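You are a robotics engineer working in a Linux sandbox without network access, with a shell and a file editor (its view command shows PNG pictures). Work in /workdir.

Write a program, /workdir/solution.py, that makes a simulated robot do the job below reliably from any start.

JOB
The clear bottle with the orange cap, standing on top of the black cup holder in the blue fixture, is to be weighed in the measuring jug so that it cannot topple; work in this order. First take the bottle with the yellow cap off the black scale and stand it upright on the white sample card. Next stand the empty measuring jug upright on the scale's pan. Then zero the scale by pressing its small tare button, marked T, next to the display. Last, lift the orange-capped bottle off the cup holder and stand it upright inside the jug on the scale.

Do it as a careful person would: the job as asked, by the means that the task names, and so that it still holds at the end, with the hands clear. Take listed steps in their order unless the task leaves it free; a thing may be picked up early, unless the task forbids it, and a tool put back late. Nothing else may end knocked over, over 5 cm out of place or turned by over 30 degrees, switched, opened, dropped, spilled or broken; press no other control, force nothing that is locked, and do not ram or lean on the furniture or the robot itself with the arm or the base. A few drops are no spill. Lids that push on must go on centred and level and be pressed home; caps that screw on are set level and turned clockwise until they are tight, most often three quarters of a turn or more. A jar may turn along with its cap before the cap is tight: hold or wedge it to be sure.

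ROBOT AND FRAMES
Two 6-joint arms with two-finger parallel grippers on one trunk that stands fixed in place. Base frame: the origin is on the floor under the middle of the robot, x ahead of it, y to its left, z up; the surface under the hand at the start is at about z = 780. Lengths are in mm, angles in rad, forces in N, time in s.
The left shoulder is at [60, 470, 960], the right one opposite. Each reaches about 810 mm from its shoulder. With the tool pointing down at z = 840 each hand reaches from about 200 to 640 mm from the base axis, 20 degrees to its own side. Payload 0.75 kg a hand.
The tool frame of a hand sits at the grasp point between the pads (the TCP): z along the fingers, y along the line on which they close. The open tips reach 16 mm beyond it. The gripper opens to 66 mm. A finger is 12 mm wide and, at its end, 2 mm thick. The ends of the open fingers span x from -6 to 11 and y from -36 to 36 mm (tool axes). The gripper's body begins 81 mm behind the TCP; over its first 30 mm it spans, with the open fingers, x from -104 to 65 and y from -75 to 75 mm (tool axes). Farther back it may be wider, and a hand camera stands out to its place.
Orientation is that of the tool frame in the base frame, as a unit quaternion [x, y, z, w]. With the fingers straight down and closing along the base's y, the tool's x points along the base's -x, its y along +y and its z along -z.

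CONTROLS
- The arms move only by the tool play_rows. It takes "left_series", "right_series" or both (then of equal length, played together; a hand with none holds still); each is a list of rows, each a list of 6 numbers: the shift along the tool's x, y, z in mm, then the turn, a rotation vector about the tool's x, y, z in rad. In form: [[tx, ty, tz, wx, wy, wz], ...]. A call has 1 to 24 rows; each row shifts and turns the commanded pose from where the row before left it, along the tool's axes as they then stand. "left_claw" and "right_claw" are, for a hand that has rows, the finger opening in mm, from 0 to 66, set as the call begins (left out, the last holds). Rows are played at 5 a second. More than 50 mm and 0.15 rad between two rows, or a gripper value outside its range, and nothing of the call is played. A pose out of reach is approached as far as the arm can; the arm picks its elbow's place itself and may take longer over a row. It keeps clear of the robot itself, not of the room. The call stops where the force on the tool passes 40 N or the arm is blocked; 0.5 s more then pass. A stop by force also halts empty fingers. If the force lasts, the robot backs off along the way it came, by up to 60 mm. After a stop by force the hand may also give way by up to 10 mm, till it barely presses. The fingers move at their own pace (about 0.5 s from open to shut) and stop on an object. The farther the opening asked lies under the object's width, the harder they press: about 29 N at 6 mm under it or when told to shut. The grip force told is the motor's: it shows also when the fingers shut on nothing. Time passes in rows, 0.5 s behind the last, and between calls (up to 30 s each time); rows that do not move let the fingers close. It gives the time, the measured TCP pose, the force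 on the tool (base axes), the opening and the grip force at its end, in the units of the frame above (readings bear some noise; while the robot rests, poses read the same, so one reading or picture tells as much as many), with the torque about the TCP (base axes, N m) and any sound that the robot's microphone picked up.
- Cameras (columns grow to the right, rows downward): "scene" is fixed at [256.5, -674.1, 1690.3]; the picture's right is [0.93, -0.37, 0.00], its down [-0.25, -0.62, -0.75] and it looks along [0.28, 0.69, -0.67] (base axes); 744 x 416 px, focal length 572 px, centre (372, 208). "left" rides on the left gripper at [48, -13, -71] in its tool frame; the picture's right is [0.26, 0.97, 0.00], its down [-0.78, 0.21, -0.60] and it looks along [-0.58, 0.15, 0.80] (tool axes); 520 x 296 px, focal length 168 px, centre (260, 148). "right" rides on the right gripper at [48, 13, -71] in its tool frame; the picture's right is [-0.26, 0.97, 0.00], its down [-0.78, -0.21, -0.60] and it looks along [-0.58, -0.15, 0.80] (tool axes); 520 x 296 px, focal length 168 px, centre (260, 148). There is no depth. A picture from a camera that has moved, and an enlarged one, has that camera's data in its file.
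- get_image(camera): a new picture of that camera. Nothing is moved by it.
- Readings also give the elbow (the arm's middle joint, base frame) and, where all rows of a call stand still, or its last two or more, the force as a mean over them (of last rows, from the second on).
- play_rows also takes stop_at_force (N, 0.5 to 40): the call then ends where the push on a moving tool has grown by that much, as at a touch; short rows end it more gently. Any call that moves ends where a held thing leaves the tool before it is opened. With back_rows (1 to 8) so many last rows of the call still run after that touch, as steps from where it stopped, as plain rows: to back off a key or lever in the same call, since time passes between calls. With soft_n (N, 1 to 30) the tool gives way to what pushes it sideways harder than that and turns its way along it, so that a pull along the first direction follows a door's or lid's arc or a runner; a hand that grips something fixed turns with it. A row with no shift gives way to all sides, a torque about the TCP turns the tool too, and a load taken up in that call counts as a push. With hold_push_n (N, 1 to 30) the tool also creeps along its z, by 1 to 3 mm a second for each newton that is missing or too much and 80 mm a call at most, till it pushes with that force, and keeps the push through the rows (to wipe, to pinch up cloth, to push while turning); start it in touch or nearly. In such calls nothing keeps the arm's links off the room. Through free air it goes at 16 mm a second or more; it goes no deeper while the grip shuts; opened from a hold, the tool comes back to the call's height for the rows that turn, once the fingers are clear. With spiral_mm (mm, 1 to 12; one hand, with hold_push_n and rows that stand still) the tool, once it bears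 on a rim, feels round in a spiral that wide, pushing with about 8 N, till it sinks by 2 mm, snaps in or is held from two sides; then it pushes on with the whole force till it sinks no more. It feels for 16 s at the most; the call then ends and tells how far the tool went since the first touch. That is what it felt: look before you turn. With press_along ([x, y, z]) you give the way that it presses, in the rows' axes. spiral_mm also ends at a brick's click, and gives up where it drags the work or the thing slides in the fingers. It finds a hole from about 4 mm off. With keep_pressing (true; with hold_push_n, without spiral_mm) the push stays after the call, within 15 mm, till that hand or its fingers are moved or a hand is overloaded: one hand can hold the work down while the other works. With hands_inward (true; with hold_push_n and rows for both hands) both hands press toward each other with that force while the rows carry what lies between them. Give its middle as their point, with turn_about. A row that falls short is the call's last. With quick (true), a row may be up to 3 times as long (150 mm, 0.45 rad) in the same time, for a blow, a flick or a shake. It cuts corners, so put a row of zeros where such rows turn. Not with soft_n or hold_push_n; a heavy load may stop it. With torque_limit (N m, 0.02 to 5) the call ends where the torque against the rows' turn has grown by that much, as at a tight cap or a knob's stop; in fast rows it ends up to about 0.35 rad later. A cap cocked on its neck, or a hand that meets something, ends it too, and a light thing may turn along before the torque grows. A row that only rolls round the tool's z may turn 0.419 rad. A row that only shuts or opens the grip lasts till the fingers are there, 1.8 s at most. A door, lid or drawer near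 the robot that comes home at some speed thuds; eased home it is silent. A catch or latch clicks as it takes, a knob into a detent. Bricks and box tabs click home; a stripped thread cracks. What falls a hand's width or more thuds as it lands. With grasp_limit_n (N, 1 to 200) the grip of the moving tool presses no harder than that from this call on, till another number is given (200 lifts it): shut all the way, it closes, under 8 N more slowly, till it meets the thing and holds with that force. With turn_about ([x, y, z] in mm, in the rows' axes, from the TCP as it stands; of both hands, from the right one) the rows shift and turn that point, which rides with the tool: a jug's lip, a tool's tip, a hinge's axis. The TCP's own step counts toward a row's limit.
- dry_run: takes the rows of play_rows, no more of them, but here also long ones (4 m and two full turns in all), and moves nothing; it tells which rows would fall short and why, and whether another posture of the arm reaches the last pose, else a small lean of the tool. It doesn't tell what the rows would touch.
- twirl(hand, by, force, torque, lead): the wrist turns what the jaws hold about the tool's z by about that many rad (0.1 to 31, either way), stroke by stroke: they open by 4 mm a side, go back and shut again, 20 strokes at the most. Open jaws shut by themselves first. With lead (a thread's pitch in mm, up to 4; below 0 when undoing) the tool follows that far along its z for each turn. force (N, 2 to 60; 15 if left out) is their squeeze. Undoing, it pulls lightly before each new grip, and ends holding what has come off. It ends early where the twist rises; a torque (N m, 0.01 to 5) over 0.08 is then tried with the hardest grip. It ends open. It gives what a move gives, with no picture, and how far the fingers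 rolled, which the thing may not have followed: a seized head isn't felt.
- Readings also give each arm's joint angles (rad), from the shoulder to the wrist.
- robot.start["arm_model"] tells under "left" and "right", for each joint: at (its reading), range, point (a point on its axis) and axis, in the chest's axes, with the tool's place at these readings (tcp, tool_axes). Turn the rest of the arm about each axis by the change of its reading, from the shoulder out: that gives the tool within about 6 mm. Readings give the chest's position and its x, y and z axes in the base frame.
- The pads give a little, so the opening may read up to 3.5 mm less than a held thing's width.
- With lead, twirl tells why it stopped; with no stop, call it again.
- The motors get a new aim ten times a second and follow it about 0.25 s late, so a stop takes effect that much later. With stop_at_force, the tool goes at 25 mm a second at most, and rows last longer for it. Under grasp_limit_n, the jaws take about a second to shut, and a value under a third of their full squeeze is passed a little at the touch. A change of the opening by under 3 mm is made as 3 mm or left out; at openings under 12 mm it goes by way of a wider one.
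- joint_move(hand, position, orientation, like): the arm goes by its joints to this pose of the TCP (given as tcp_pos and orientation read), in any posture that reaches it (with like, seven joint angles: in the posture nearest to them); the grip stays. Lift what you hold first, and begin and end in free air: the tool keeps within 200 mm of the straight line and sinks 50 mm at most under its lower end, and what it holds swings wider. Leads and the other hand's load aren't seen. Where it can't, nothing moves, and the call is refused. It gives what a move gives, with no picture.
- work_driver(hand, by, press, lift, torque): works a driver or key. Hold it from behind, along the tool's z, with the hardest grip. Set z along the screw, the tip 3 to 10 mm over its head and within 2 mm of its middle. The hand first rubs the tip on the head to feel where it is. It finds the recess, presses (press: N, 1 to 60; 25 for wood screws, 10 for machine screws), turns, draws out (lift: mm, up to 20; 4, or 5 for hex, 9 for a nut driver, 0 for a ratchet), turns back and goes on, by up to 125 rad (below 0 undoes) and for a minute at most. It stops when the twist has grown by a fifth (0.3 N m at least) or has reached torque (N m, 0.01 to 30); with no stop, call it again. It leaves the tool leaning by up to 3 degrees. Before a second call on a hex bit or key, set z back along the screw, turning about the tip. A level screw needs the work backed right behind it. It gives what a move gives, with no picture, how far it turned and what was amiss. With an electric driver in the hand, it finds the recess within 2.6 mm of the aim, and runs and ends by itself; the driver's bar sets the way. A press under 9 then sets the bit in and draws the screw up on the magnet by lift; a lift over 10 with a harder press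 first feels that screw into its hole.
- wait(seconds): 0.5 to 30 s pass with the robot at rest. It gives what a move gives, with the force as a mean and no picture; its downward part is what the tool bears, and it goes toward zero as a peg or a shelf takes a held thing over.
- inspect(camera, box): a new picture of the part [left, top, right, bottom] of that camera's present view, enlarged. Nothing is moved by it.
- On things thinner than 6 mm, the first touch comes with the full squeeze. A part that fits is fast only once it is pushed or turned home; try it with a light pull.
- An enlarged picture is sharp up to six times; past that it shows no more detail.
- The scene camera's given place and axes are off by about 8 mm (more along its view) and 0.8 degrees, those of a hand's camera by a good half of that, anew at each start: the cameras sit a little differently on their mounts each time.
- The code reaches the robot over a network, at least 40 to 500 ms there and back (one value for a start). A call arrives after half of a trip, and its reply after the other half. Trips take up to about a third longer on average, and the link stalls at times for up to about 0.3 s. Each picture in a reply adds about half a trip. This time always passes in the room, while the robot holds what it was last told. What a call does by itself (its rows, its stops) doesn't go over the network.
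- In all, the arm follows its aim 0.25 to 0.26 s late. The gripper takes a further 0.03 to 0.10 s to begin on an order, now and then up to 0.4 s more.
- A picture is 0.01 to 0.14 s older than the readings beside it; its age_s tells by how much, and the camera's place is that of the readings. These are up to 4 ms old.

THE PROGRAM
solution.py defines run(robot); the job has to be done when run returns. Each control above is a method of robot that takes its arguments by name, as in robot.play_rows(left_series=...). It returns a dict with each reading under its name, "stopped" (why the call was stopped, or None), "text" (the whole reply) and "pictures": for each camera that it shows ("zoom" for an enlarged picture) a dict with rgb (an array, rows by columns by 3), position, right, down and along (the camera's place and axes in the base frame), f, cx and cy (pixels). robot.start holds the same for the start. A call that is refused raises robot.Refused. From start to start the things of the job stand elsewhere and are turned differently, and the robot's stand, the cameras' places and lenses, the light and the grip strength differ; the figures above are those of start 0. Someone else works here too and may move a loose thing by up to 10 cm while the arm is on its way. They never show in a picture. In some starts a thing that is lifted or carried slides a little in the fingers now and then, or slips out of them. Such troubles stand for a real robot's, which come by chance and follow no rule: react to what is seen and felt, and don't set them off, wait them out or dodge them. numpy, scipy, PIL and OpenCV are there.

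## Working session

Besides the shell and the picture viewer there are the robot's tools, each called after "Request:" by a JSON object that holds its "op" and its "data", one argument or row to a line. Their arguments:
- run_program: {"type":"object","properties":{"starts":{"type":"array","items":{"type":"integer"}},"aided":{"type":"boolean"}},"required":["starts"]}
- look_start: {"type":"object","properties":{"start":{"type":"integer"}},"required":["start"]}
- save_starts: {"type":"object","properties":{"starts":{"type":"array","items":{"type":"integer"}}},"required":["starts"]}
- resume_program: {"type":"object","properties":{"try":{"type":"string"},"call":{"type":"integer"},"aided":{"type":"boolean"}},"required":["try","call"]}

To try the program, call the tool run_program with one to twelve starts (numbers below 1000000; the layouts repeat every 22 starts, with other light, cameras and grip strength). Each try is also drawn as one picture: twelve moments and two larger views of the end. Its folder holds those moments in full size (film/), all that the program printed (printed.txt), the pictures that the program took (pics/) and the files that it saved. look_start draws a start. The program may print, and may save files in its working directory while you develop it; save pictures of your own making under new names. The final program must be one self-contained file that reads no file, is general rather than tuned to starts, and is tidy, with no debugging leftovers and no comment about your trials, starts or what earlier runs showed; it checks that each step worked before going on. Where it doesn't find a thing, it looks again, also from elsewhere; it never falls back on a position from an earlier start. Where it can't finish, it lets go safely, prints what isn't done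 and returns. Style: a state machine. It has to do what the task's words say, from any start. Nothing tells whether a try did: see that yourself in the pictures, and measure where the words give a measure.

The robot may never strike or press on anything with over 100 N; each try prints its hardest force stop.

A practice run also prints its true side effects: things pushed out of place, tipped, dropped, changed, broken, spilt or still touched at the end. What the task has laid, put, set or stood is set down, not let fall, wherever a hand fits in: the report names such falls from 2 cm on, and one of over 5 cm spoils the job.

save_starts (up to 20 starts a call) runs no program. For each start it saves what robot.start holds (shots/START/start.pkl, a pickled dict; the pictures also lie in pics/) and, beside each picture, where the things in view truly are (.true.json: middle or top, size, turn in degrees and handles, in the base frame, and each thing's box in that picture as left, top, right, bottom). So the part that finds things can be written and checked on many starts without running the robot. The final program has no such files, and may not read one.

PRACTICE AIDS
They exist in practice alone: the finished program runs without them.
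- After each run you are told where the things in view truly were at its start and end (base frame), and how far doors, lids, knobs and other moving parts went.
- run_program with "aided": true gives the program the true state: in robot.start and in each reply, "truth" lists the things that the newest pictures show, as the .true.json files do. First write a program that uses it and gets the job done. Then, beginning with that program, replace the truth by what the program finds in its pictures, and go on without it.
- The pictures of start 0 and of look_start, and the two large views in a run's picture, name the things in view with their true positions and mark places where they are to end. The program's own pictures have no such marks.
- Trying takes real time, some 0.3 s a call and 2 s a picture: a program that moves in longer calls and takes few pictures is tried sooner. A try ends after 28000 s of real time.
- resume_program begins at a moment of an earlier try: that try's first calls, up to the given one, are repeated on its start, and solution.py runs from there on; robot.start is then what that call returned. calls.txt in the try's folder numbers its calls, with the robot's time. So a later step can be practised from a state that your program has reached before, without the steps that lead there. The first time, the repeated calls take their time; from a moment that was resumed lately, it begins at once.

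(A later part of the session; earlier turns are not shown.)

View /workdir/w/m0.png

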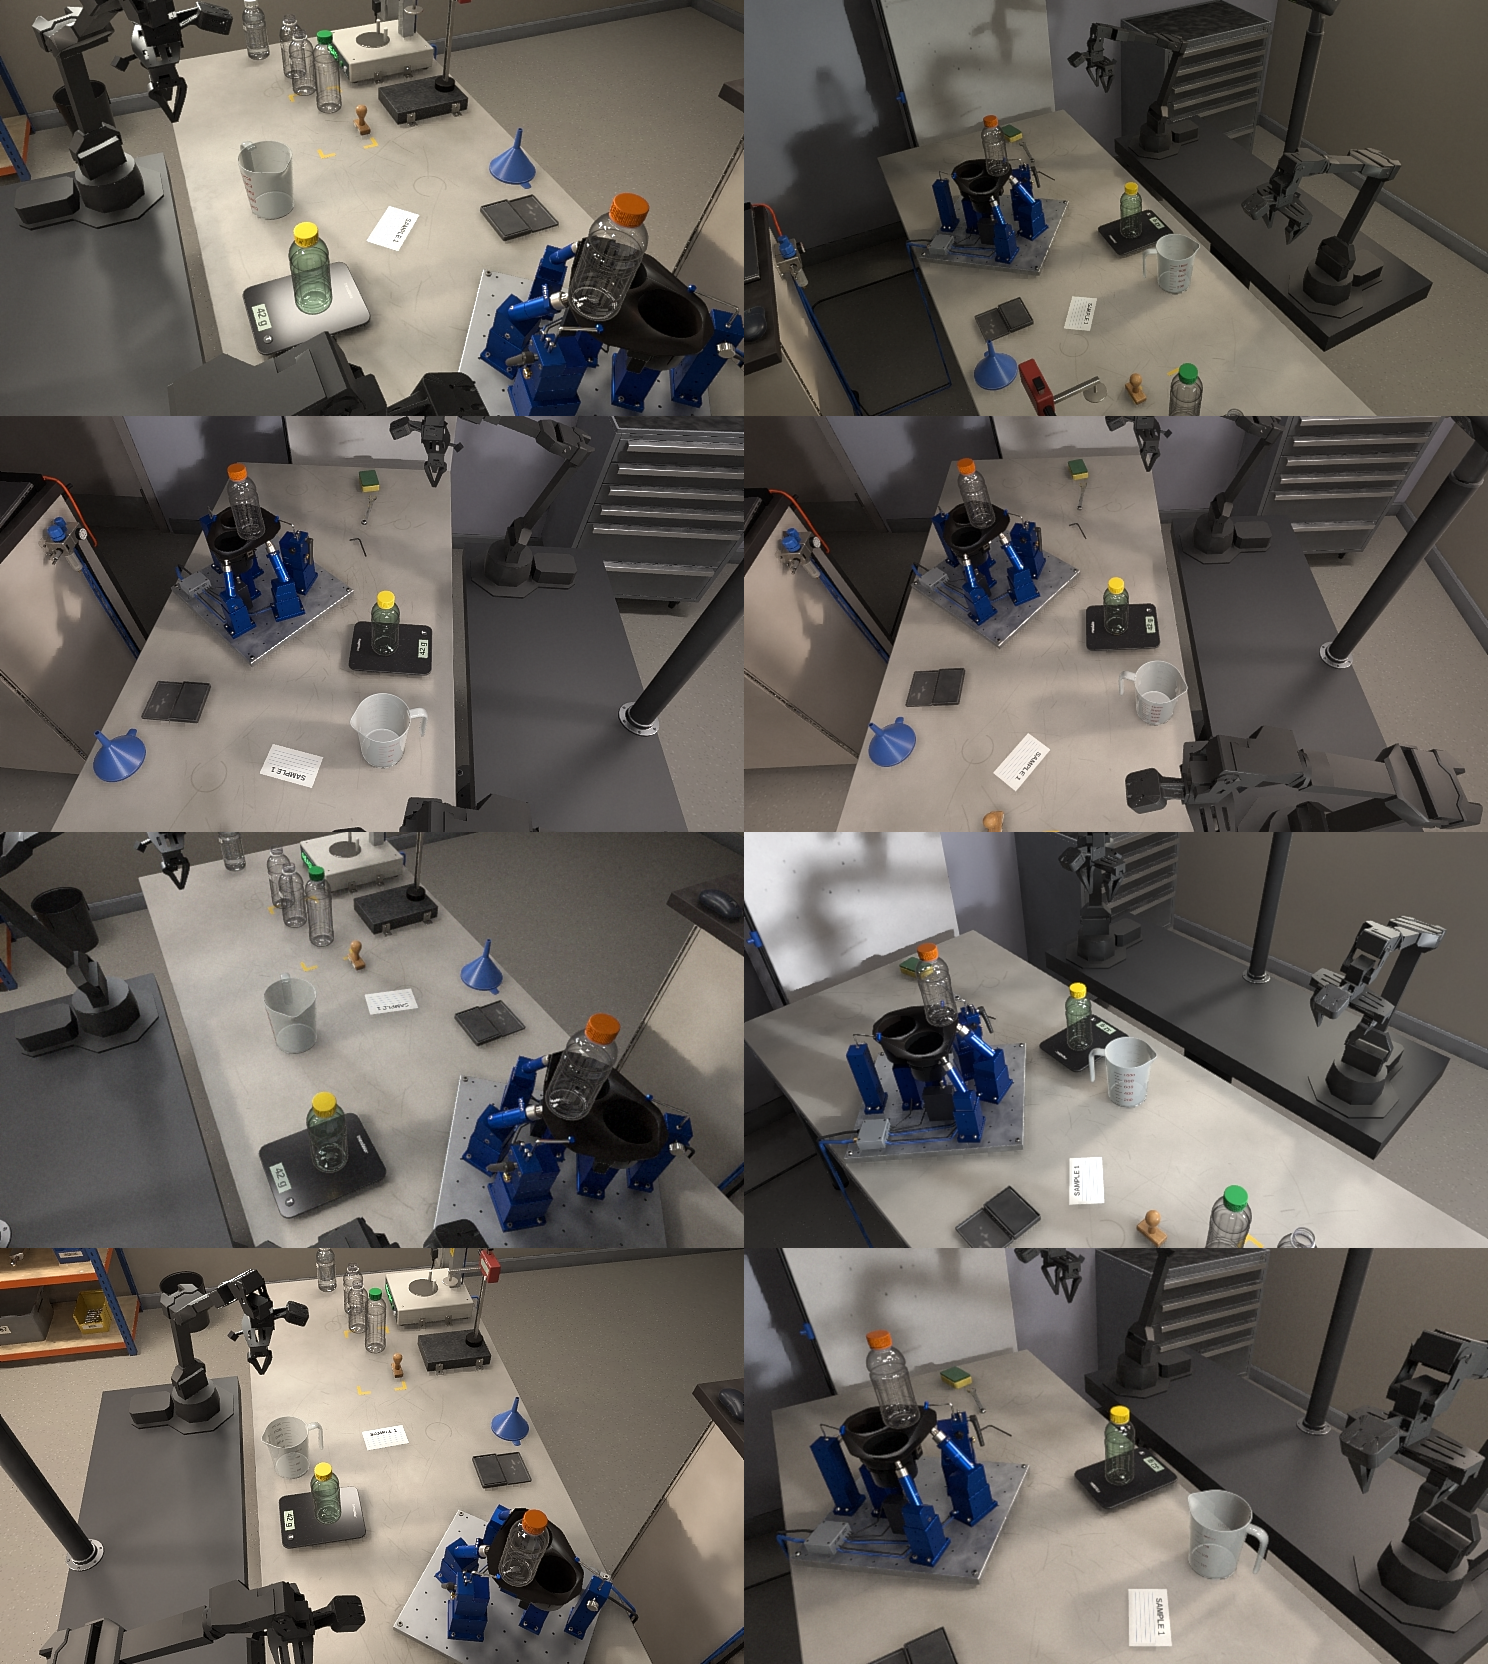

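View /workdir/w/m1.png

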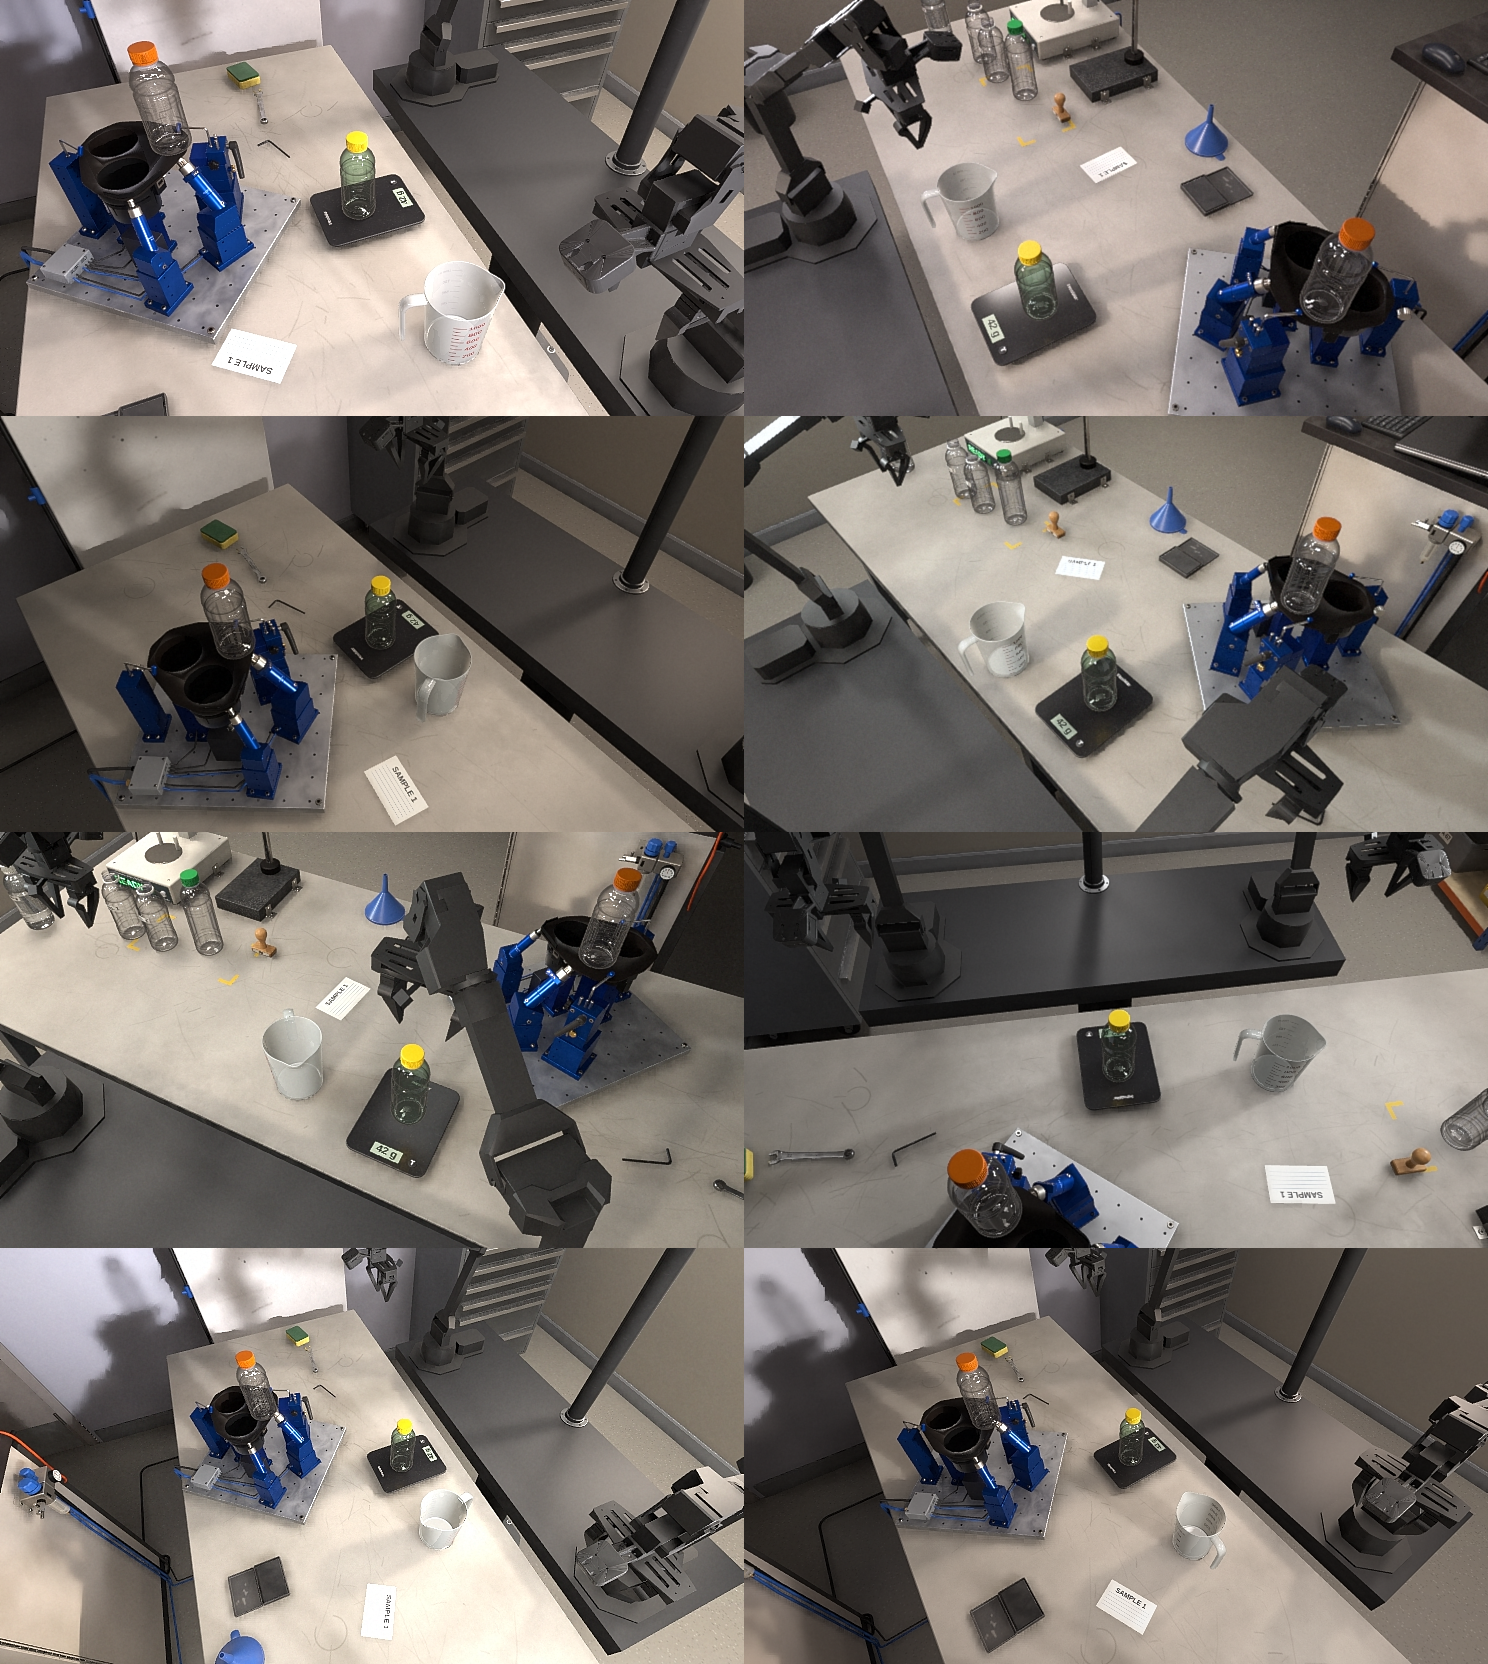

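View /workdir/w/m2.png

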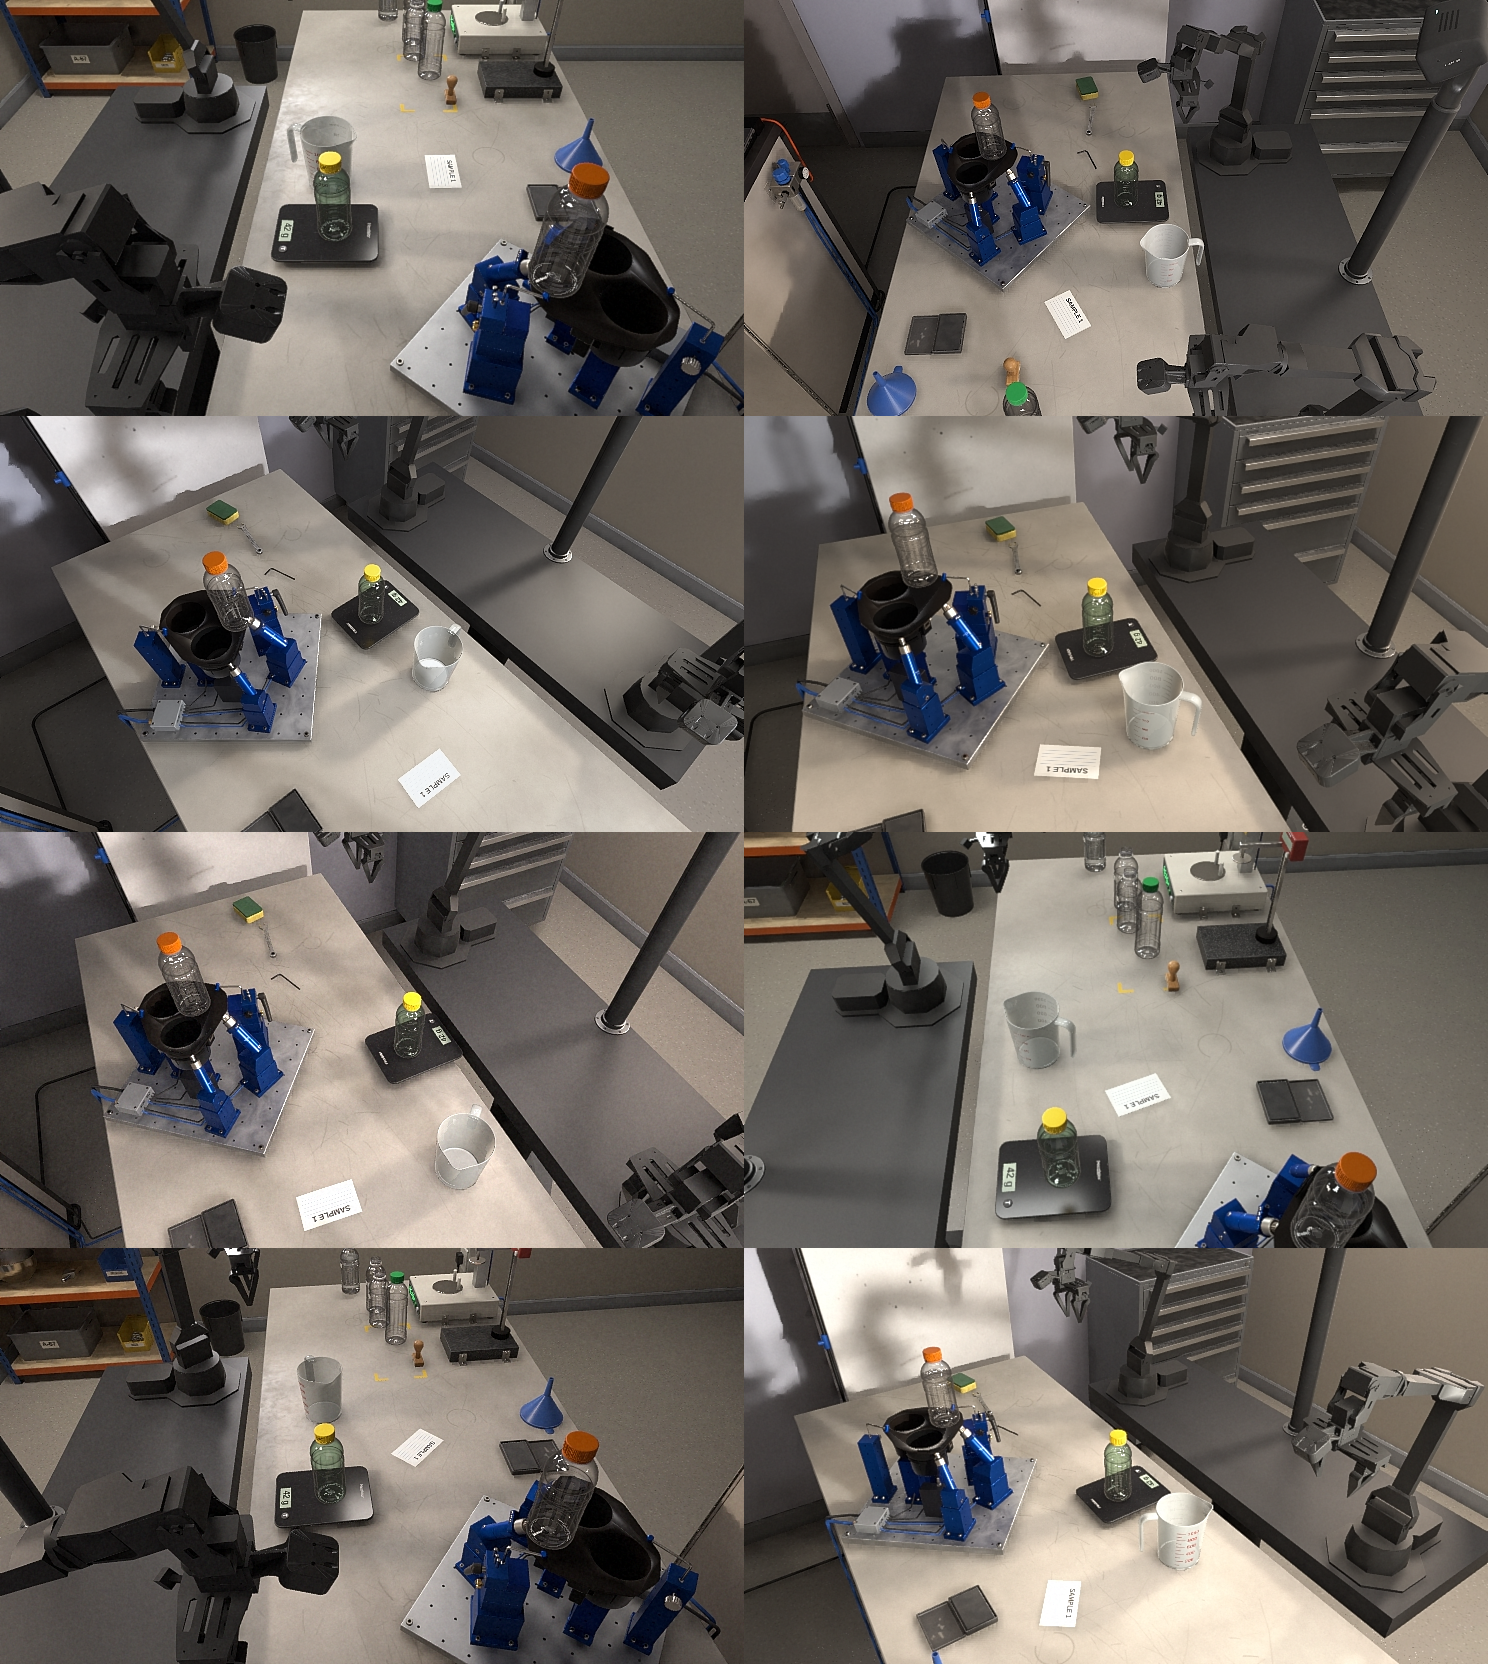

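```bash
cd /workdir; cat > solution.py <<'E'
import numpy as np, json
def proj(p,X):
    d=np.asarray(X,float)-p['position']
    z=d@p['along']
    return np.array([p['cx']+p['f']*(d@p['right'])/z,p['cy']+p['f']*(d@p['down'])/z]),z
def run(robot):
    s=robot.start
    print(s.keys())
    print(s['truth'])
    T={t['name']:t for t in s['truth']} if isinstance(s['truth'],list) else None
    sc=s['pictures']['scene']
    def zoom(X,r):
        u,z=proj(sc,X); h=r*sc['f']/z
        box=[max(0,u[0]-h),max(0,u[1]-h),min(744,u[0]+h),min(416,u[1]+h)]
        o=robot.inspect(camera='scene',box=[int(b) for b in box])
        z=o['pictures']['zoom']
        print(box,o['text'],{k:(v.shape if k=='rgb' else v) for k,v in z.items()},o.keys())
    zoom(T['plastic bottle']['centre'],130)
    zoom(T['spare bottle with the yellow cap']['centre'],170)
    zoom(T['measuring jug']['centre'],130)
    zoom(np.array(s['left_tcp_pos'])+[0,0,80],170)
    o=robot.inspect(camera='left',box=[0,0,520,296]); print(o['text'],o['pictures']['zoom']['rgb'].shape)
    o=robot.play_rows(left_series=[[0]*6]*3,left_claw=0)
    print(o['text']); print(o.keys(), o['pictures'].keys())
    o=robot.get_image(camera='left'); print(o['text'],o.keys())
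    o=robot.dry_run(left_series=[[0,0,100,0,0,0],[-700,0,0,0,0,0]]); print(o)
E
```

```text
(no output)
```

Request:
{"op": "run_program", "data": {
  "starts": [23],
  "aided": true
}}

```text
start 23: the program ran to its end; ended at 2 s after 8 calls; force stops 0; side effects: none; picture: runs/003_start23/film.png
truly, at the start (base frame, mm): spare bottle with the yellow cap middle [398.0, -79.0, 893.0], turned -90.0 degrees; test card top [702.0, 154.0, 782.0], turned 50.0 degrees; measuring jug middle [404.0, 172.0, 852.0], turned -23.0 degrees; bench scale pan top [398.0, -79.0, 798.0], turned -90.0 degrees; bench scale tare button middle [294.0, -134.0, 799.0], slid to -0.0 (shut 0.0, open 2.0); plastic bottle middle [749.0, -339.0, 1111.0], turned -122.0 degrees; clamp lever middle [624.0, -345.0, 954.0], turned to 0.0 degrees (shut 0.0, open 75.0); bottle cap middle [650.0, 611.0, 1000.0], turned -60.0 degrees; front hold-down finger middle [696.0, -370.0, 1019.0], turned to 0.0 degrees (shut 0.0, open 80.0); bottle cap middle [398.0, -79.0, 983.0], turned -90.0 degrees; black star knob middle [669.0, -326.0, 960.0], turned to 0.0 degrees (shut 0.0, open 270.0); hex key middle [520.0, -560.0, 782.0], turned -70.0 degrees
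truly, at the end (base frame, mm): spare bottle with the yellow cap middle [398.0, -79.0, 893.0], turned -90.0 degrees; test card top [702.0, 154.0, 782.0], turned 50.0 degrees; measuring jug middle [404.0, 172.0, 852.0], turned -23.0 degrees; bench scale pan top [398.0, -79.0, 798.0], turned -90.0 degrees; bench scale tare button middle [294.0, -134.0, 799.0], slid to -0.0 (shut 0.0, open 2.0); plastic bottle middle [749.0, -339.0, 1111.0], turned -122.0 degrees; clamp lever middle [624.0, -345.0, 954.0], turned to 0.0 degrees (shut 0.0, open 75.0); bottle cap middle [650.0, 611.0, 1000.0], turned -60.0 degrees; front hold-down finger middle [696.0, -370.0, 1019.0], turned to 0.0 degrees (shut 0.0, open 80.0); bottle cap middle [398.0, -79.0, 983.0], turned -90.0 degrees; black star knob middle [669.0, -326.0, 960.0], turned to 0.0 degrees (shut 0.0, open 270.0); hex key middle [520.0, -560.0, 782.0], turned -70.0 degrees
truly, parts that move: bench scale tare button slides from 0 (shut) to 2 (open) mm: -0 at the start, -0 to -0 on the way, -0 at the end; clamp lever turns from 0 (shut) to 75 (open) degrees: 0 at the start, 0 to 0 on the way, 0 at the end; front hold-down finger turns from 0 (shut) to 80 (open) degrees: 0 at the start, 0 to 0 on the way, 0 at the end; black star knob turns from 0 (shut) to 270 (open) degrees: 0 at the start, 0 to 0 on the way, 0 at the end; front finger sleeve slides from 0 (shut) to 1 (open) mm: 0.1 at the start, 0.1 to 0.1 on the way, 0.1 at the end
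 a turn about the tool's z of", 'chest position', 'chest axes', 'truth', 'pictures']) dict_keys([])
taken dict_keys(['stopped', 'text', 'taken', 'truth', 'pictures'])
{'stopped': None, 'text': 'left hand would fall short: row 2 (row 2: the arm is stretched; short by 414.0 mm and 0.0 rad; no clear posture reaches the last pose from here)', 'left hand would fall short': 'row 2 (row 2: the arm is stretched; short by 414.0 mm and 0.0 rad; no clear posture reaches the last pose from here)', 'truth': [{'name': 'spare bottle with the yellow cap', 'centre': [398.0, -79.0, 893.0], 'size': [73.0, 73.0, 191.0], 'yaw': -90.0, 'tilt': 0, 'foot_top_z': [798.0, 989.0]}, {'name': 'test card', 'top': [702.0, 154.0, 782.0], 'size': [120.0, 70.0], 'yaw': 50.0}, {'name': 'measuring jug', 'centre': [404.0, 172.0, 852.0], 'size': [173.0, 120.0, 145.0], 'yaw': -23.0, 'tilt': 0, 'foot_top_z': [780.0, 925.0], 'handles': [[478.0, 140.0, 860.0]]}, {'name': 'bench scale pan', 'top': [398.0, -79.0, 798.0], 'size': [146.0, 140.0], 'yaw': -90.0}, {'name': 'bench scale tare button', 'centre': [294.0, -134.0, 799.0], 'handles': [[294.0, -134.0, 801.0]], 'moves': 'slides', 'axis': [0.0, 0.0, -1.0], 'now': -0.0, 'shut_open': [0.0, 2.0]}, {'name': 'plastic bottle', 'centre': [749.0, -339.0, 1111.0], 'size': [73.0, 73.0, 191.0], 'yaw': -122.0, 'tilt': 0, 'foot_top_z': [1016.0, 1207.0]}, {'name': 'clamp lever', 'centre': [624.0, -345.0, 954.0], 'handles': [[623.0, -334.0, 934.0]], 'moves': 'turns', 'axis': [-0.97, 0.26, 0.0], 'pivot': [638.0, -360.0, 973.0], 'now': 0.0, 'shut_open': [0.0, 75.0]}, {'name': 'bottle cap', 'centre': [650.0, 611.0, 1000.0], 'size': [42.0, 42.0, 18.0], 'yaw': -60.0, 'tilt': 0, 'foot_top_z': [991.0, 1009.0]}, {'name': 'front hold-down finger', 'centre': [696.0, -370.0, 1019.0], 'handles':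 [[714.0, -378.0, 1027.0]], 'moves': 'turns', 'axis': [0.0, 0.0, -1.0], 'pivot': [665.0, -357.0, 981.0], 'now': 0.0, 'shut_open': [0.0, 80.0]}, {'name': 'bottle cap', 'centre': [398.0, -79.0, 983.0], 'size': [42.0, 42.0, 18.0], 'yaw': -90.0, 'tilt': 0, 'foot_top_z': [974.0, 992.0]}, {'name': 'black star knob', 'centre': [669.0, -326.0, 960.0], 'handles': [[670.0, -325.0, 960.0]], 'moves': 'turns', 'axis': [0.26, 0.97, 0.0], 'pivot': [667.0, -335.0, 960.0], 'now': 0.0, 'shut_open': [0.0, 270.0]}, {'name': 'hex key', 'centre': [520.0, -560.0, 782.0], 'size': [95.0, 36.0, 5.0], 'yaw': -70.0, 'tilt': 0, 'foot_top_z': [780.0, 785.0], 'handles': [[503.0, -556.0, 782.0]]}], 'pictures': {}}
```

```bash
cd /workdir/runs/003_start23; ls -R . | head -50; cat calls.txt; tail -n +3 printed.txt | cut -c1-700
```

```text
.:
calls.txt
film
film.png
pics
printed.txt
solution.py

./film:
00_0s.png
01_0s.png
02_0s.png
03_0s.png
04_0s.png
05_0s.png
06_2s.png
07_2s.png
08_2s.png
09_2s.png
10_2s.png
11_2s.png

./pics:
000_left.json
000_left.png
000_right.json
000_right.png
000_scene.json
000_scene.png
001_zoom.json
001_zoom.png
002_zoom.json
002_zoom.png
003_zoom.json
003_zoom.png
004_zoom.json
004_zoom.png
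005_zoom.json
005_zoom.png
007_left.json
007_left.png
1 0.1 s inspect
2 0.2 s inspect
3 0.3 s inspect
4 0.4 s inspect
5 0.6 s inspect
6 2.2 s play_rows
7 2.2 s get_image
8 2.4 s dry_run
[np.float64(139.88220742183543), np.float64(79.875372612348), np.float64(246.58729471810827), np.float64(186.58045990862084)] 3.89 times; it has an f, cx and cy of its own {'position': array([1054.9,  935.7, 1777.2]), 'right': array([-0.8396,  0.5432,  0.    ]), 'down': array([ 0.3175,  0.4908, -0.8114]), 'along': array([-0.4407, -0.6812, -0.5845]), 'f': 2221.8, 'cx': 1069.9, 'cy': 501.5, 'age_s': 0.11, 'rgb': (416, 744, 3)} dict_keys(['stopped', 'text', '3.89 times; it has an f, cx and cy of its own', 'truth', 'pictures'])
[np.float64(307.25580909244235), np.float64(147.26718531799253), np.float64(437.0099579347747), np.float64(277.02133416032484)] 3.20 times; it has an f, cx and cy of its own {'position': array([1054.9,  935.7, 1777.2]), 'right': array([-0.8396,  0.5432,  0.    ]), 'down': array([ 0.3175,  0.4908, -0.8114]), 'along': array([-0.4407, -0.6812, -0.5845]), 'f': 1828.7, 'cx': 372.0, 'cy': 195.2, 'age_s': 0.097, 'rgb': (416, 744, 3)} dict_keys(['stopped', 'text', '3.20 times; it has an f, cx and cy of its own', 'truth', 'pictures'])
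[np.float64(372.70121842533507), np.float64(224.63054104062925), np.float64(482.9423543469132), np.float64(334.8716769622074)] 3.78 times; it has an f, cx and cy of its own {'position': array([1054.9,  935.7, 1777.2]), 'right': array([-0.8396,  0.5432,  0.    ]), 'down': array([ 0.3175,  0.4908, -0.8114]), 'along': array([-0.4407, -0.6812, -0.5845]), 'f': 2161.2, 'cx': 164.0, 'cy': -60.5, 'age_s': 0.073, 'rgb': (416, 744, 3)} dict_keys(['stopped', 'text', '3.78 times; it has an f, cx and cy of its own', 'truth', 'pictures'])
[np.float64(496.67905337641275), np.float64(89.2141198756376), np.float64(698.0797265984048), np.float64(290.6147930976296)] 2.07 times; it has an f, cx and cy of its own {'position': array([1054.9,  935.7, 1777.2]), 'right': array([-0.8396,  0.5432,  0.    ]), 'down': array([ 0.3175,  0.4908, -0.8114]), 'along': array([-0.4407, -0.6812, -0.5845]), 'f': 1182.8, 'cx': -25.9, 'cy': 246.3, 'age_s': 0.127, 'rgb': (416, 744, 3)} dict_keys(['stopped', 'text', '2.07 times; it has an f, cx and cy of its own', 'truth', 'pictures'])
1.00 times; it has an f, cx and cy of its own (296, 520, 3)
time: 2.2
left_tcp_pos: [300.5, 469.9, 1157.9]
left_orientation: [0.0, 1.0, 0.001, -0.005]
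left_force: [0.8, -0.2, 1.0]
left_mean force: [0.53, -0.08, 1.04]
left_torque: [-0.1, 0.03, 0.01]
left_grip_width: 0.0
left_grasp_force: 23.1
left_joint angles: [0.002, -0.335, 0.0, 1.585, -0.002, 1.901, 0.0]
left_elbow: [17.9, 470.0, 1263.1]
right_tcp_pos: [300.3, -470.4, 1158.1]
right_orientation: [0.0, 1.0, -0.002, -0.004]
right_force: [0.8, -0.5, 1.6]
right_mean force: [1.01, 0.22, 0.99]
right_torque: [-0.08, -0.01, -0.02]
right_grip_width: 66.0
right_grasp_force: 0.1
right_joint angles: [0.002, -0.337, 0.0, 1.585, -0.003, 1.901, 0.0]
right_elbow: [17.1, -470.1, 1263.0]
left joints allow a turn about the tool's z of: [2.967, -2.967]
chest position: [0.1, -0.0, 960.0]
chest axes: [[1.0, 0.0, 0.0], [0.0, 1.0, 0.0], [0.0, 0.0, 1.0]]
dict_keys(['stopped', 'text', 'time', 'left_tcp_pos', 'left_orientation', 'left_force', 'left_mean force', 'left_torque', 'left_grip_width', 'left_grasp_force', 'left_joint angles', 'left_elbow', 'right_tcp_pos', 'right_orientation', 'right_force', 'right_mean force', 'right_torque', 'right_grip_width', 'right_grasp_force', 'right_joint angles', 'right_elbow', "left joints allow a turn about the tool's z of", 'chest position', 'chest axes', 'truth', 'pictures']) dict_keys([])
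taken dict_keys(['stopped', 'text', 'taken', 'truth', 'pictures'])
{'stopped': None, 'text': 'left hand would fall short: row 2 (row 2: the arm is stretched; short by 414.0 mm and 0.0 rad; no clear posture reaches the last pose from here)', 'left hand would fall short': 'row 2 (row 2: the arm is stretched; short by 414.0 mm and 0.0 rad; no clear posture reaches the last pose from here)', 'truth': [{'name': 'spare bottle with the yellow cap', 'centre': [398.0, -79.0, 893.0], 'size': [73.0, 73.0, 191.0], 'yaw': -90.0, 'tilt': 0, 'foot_top_z': [798.0, 989.0]}, {'name': 'test card', 'top': [702.0, 154.0, 782.0], 'size': [120.0, 70.0], 'yaw': 50.0}, {'name': 'measuring jug', 'centre': [404.0, 172.0, 852.0], 'size': [173.0, 120.0, 145.0], 'yaw': -23.0, 'tilt': 0,
```

```bash
cd /workdir; cat > w/mont.py <<'E'
import sys
from PIL import Image, ImageDraw
out=sys.argv[1]; n=int(sys.argv[2]); fs=sys.argv[3:]
ims=[Image.open(f).convert('RGB') for f in fs]
w=max(i.width for i in ims); h=max(i.height for i in ims)
M=Image.new('RGB',(w*n,h*((len(ims)+n-1)//n)))
for k,i in enumerate(ims):
    ImageDraw.Draw(i).text((3,3),fs[k].split('/')[-1],fill=(255,0,255))
    M.paste(i,((k%n)*w,(k//n)*h))
M.save(out)
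E
cd runs/003_start23/pics; python3 ../../../w/mont.py /workdir/w/a.png 2 001_zoom.png 002_zoom.png 003_zoom.png 004_zoom.png 005_zoom.png 007_left.png
```

```text
(no output)
```

View /workdir/w/a.png

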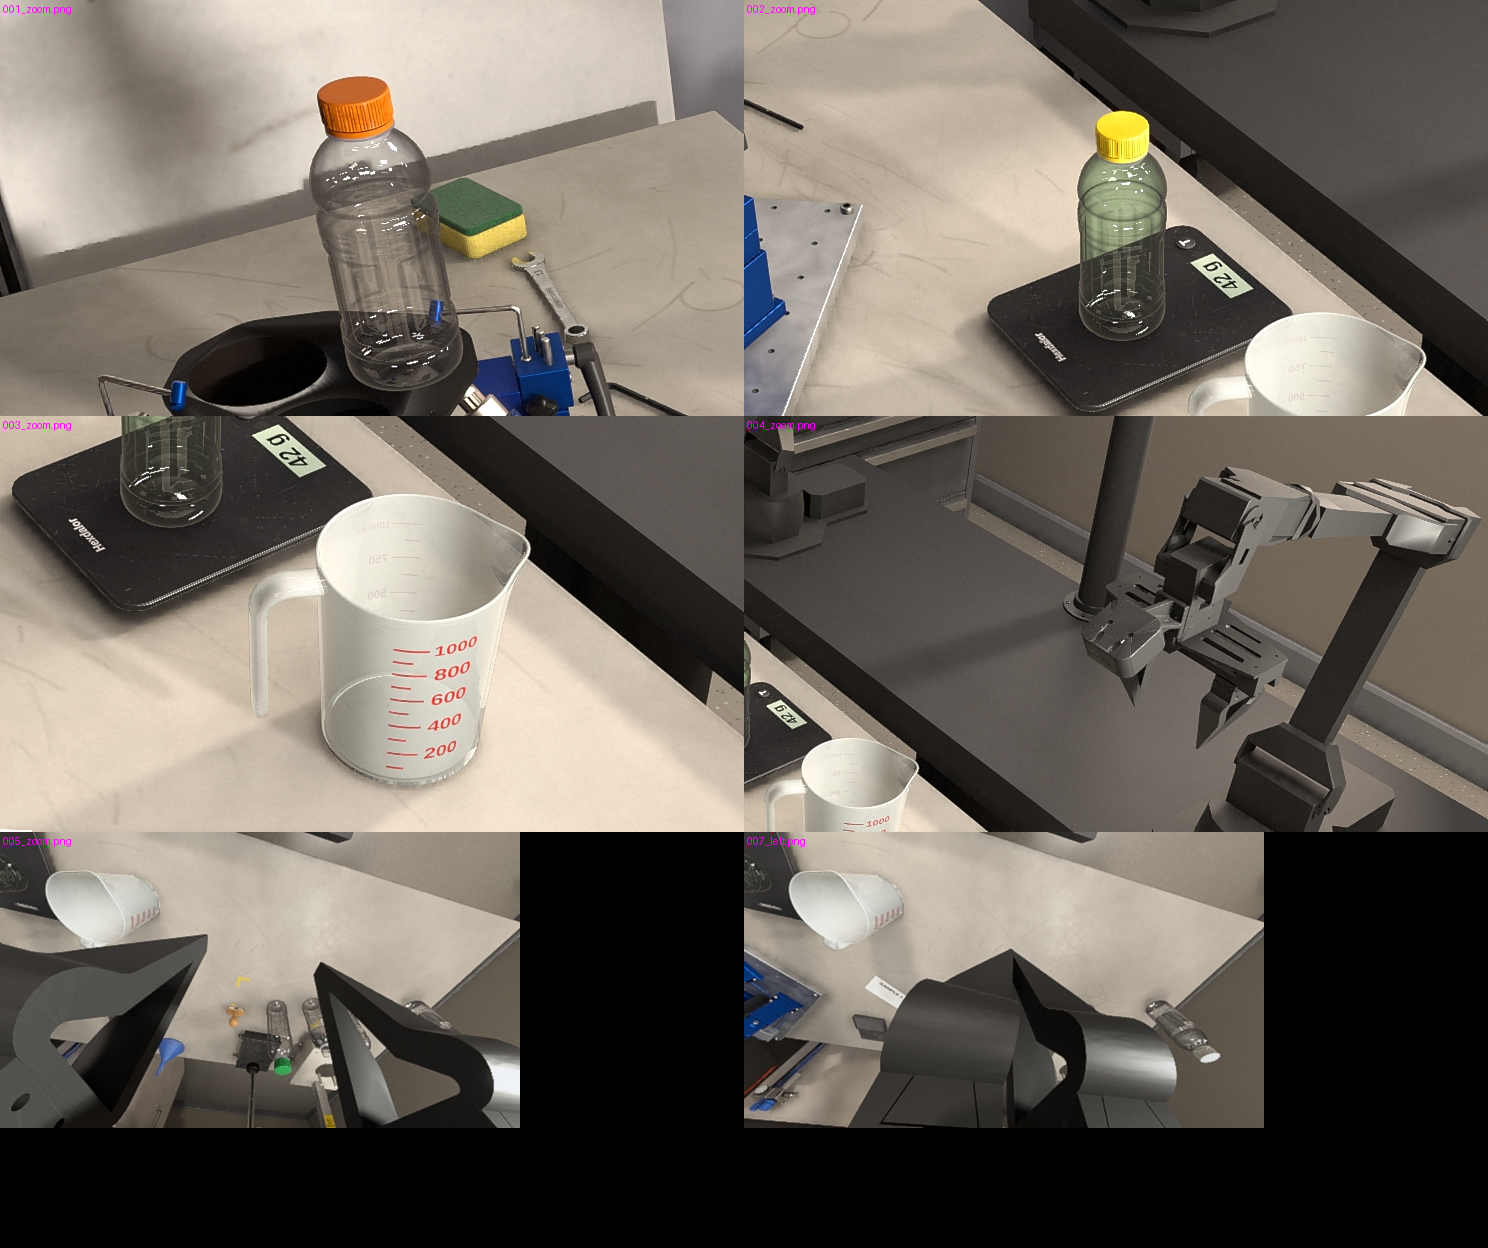

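```bash
cd /workdir
cat > w/lib0.py <<'E'
import numpy as np, json, pickle
from scipy.spatial.transform import Rotation as Rot
np.set_printoptions(precision=1,suppress=True,linewidth=200)
SH={'left':np.array([60,470,960.]),'right':np.array([60,-470,960.])}
def proj(p,X):
    d=np.asarray(X,float)-p['position']
    z=d@p['along']
    return np.array([p['cx']+p['f']*(d@p['right'])/z,p['cy']+p['f']*(d@p['down'])/z]),z
def frame(a,th,roll=0):
    er=np.array([np.cos(a),np.sin(a),0]);et=np.array([-np.sin(a),np.cos(a),0]);ez=np.array([0,0,1.])
    z=np.sin(th)*er-np.cos(th)*ez
    return np.c_[np.cross(et,z),et,z]@Rot.from_rotvec([0,0,roll]).as_matrix()
def azim(h,p): return np.arctan2(p[1]-SH[h][1],p[0]-SH[h][0])
class Arm:
    def __init__(s,robot,h):
        s.robot=robot;s.h=h;s.read(robot.start);s.cp=s.p.copy();s.cR=s.R.copy()
    def read(s,o):
        s.o=o;s.p=np.array(o[s.h+'_tcp_pos']);s.R=Rot.from_quat(o[s.h+'_orientation']).as_matrix()
    def go(s,p,R,step=30,claw=None,**kw):
        p=np.array(p,float)
        w=Rot.from_matrix(s.cR.T@R).as_rotvec()
        n=int(max(np.ceil(np.linalg.norm(p-s.cp)/step),np.ceil(np.linalg.norm(w)/(step/250)),1))
        rows=[];p0=s.cp.copy();R0=s.cR.copy()
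        for k in range(1,n+1):
            pk=p0+(p-p0)*k/n;Rk=R0@Rot.from_rotvec(w*k/n).as_matrix()
            rows.append(list(s.cR.T@(pk-s.cp))+list(Rot.from_matrix(s.cR.T@Rk).as_rotvec()))
            s.cp=pk;s.cR=Rk
        for i in range(0,n,24):
            a={s.h+'_series':[[float(x) for x in r] for r in rows[i:i+24]]}
            if claw is not None:a[s.h+'_claw']=claw
            s.read(s.robot.play_rows(**a,**kw))
            if s.o['stopped']: print('STOP',s.o['stopped']);break
        print(s.h,'t',s.o['time'],'cmd',s.cp,'err',s.p-s.cp,'rot',np.degrees(Rot.from_matrix(s.R@s.cR.T).as_rotvec()),'F',s.o[s.h+'_force'],'w',s.o[s.h+'_grip_width'],s.o[s.h+'_grasp_force'],'q',s.o[s.h+'_joint angles'])
    def claw(s,w,n=4,**kw):
        s.read(s.robot.play_rows(**{s.h+'_series':[[0]*6]*n,s.h+'_claw':w},**kw))
        print('claw',w,s.o[s.h+'_grip_width'],s.o[s.h+'_grasp_force'],'err',s.p-s.cp,s.o.get(s.h+'_mean force'),s.o['stopped'])
def thing(o,name,near=None):
    c=[t for t in o['truth'] if t['name']==name]
    if near is not None and c: c.sort(key=lambda t:np.linalg.norm(np.array(t['centre'])-near))
    return c[0] if c else None
def zoom(robot,X,r):
    sc=robot.start['pictures']['scene']
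    u,z=proj(sc,X); h=r*sc['f']/z
    box=[max(0,u[0]-h),max(0,u[1]-h),min(744,u[0]+h),min(416,u[1]+h)]
    return robot.inspect(camera='scene',box=[int(b) for b in box])
E
cat w/lib0.py > solution.py; cat >> solution.py <<'E'
def run(robot):
    s=robot.start
    Y=np.array(thing(s,'spare bottle with the yellow cap')['centre'])+[0,0,90]
    h='left' if Y[1]>-120 else 'right'
    A=Arm(robot,h)
    a=azim(h,Y);R=frame(a,np.radians(45))
    A.go(Y-R[:,2]*120+[0,0,30],R)
    robot.get_image(camera=h)
    A.go(Y-R[:,2]*60,R);robot.get_image(camera=h)
    A.claw(66);A.claw(66)
    A.go(A.cp+(Y-R[:,2]*60-A.p),R)
    A.go(A.cp+(Y-R[:,2]*60-A.p),R)
    A.go(A.cp+R[:,2]*60,R,step=15)
    A.go(A.cp+(Y-A.p),R)
    robot.get_image(camera=h);zoom(robot,Y,100)
    A.claw(0)
    def rep():
        o=robot.get_image(camera='scene')
        b=thing(o,'spare bottle with the yellow cap');c=thing(o,'bottle cap',A.p)
        if b and c: print('   cap-tcp',np.array(c['centre'])-A.p,'tool',A.R.T@(np.array(c['centre'])-A.p),'axis',np.array(c['centre'])-b['centre'],b['tilt'],b['yaw'],'readaxis',90*A.R@R0.T@[0,0,1])
    R0=A.R.copy()
    rep();robot.get_image(camera=h);zoom(robot,Y,100)
    A.go(A.cp+[0,0,40],R,step=15);rep()
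    A.go(A.cp+[0,0,140],R);rep()
    sg=1 if h=='right' else -1
    for r,az,z in ((450,50,1150),(450,30,1150),(600,30,1150),(680,40,1150),(450,50,1200),(680,50,1150)):
        az=np.radians(az)*sg
        A.go(SH[h]*[1,1,0]+[r*np.cos(az),r*np.sin(az),z],frame(az,np.radians(45)));rep()
    A.go(Y+[0,0,180],R);rep()
    A.go(Y+[0,0,40],R);rep()
    for k in range(14):
        A.go(A.cp+[0,0,-4],R)
    rep()
    A.claw(66);rep()
    A.go(A.cp-R[:,2]*80,R);rep()
E
```

```text
(no output)
```

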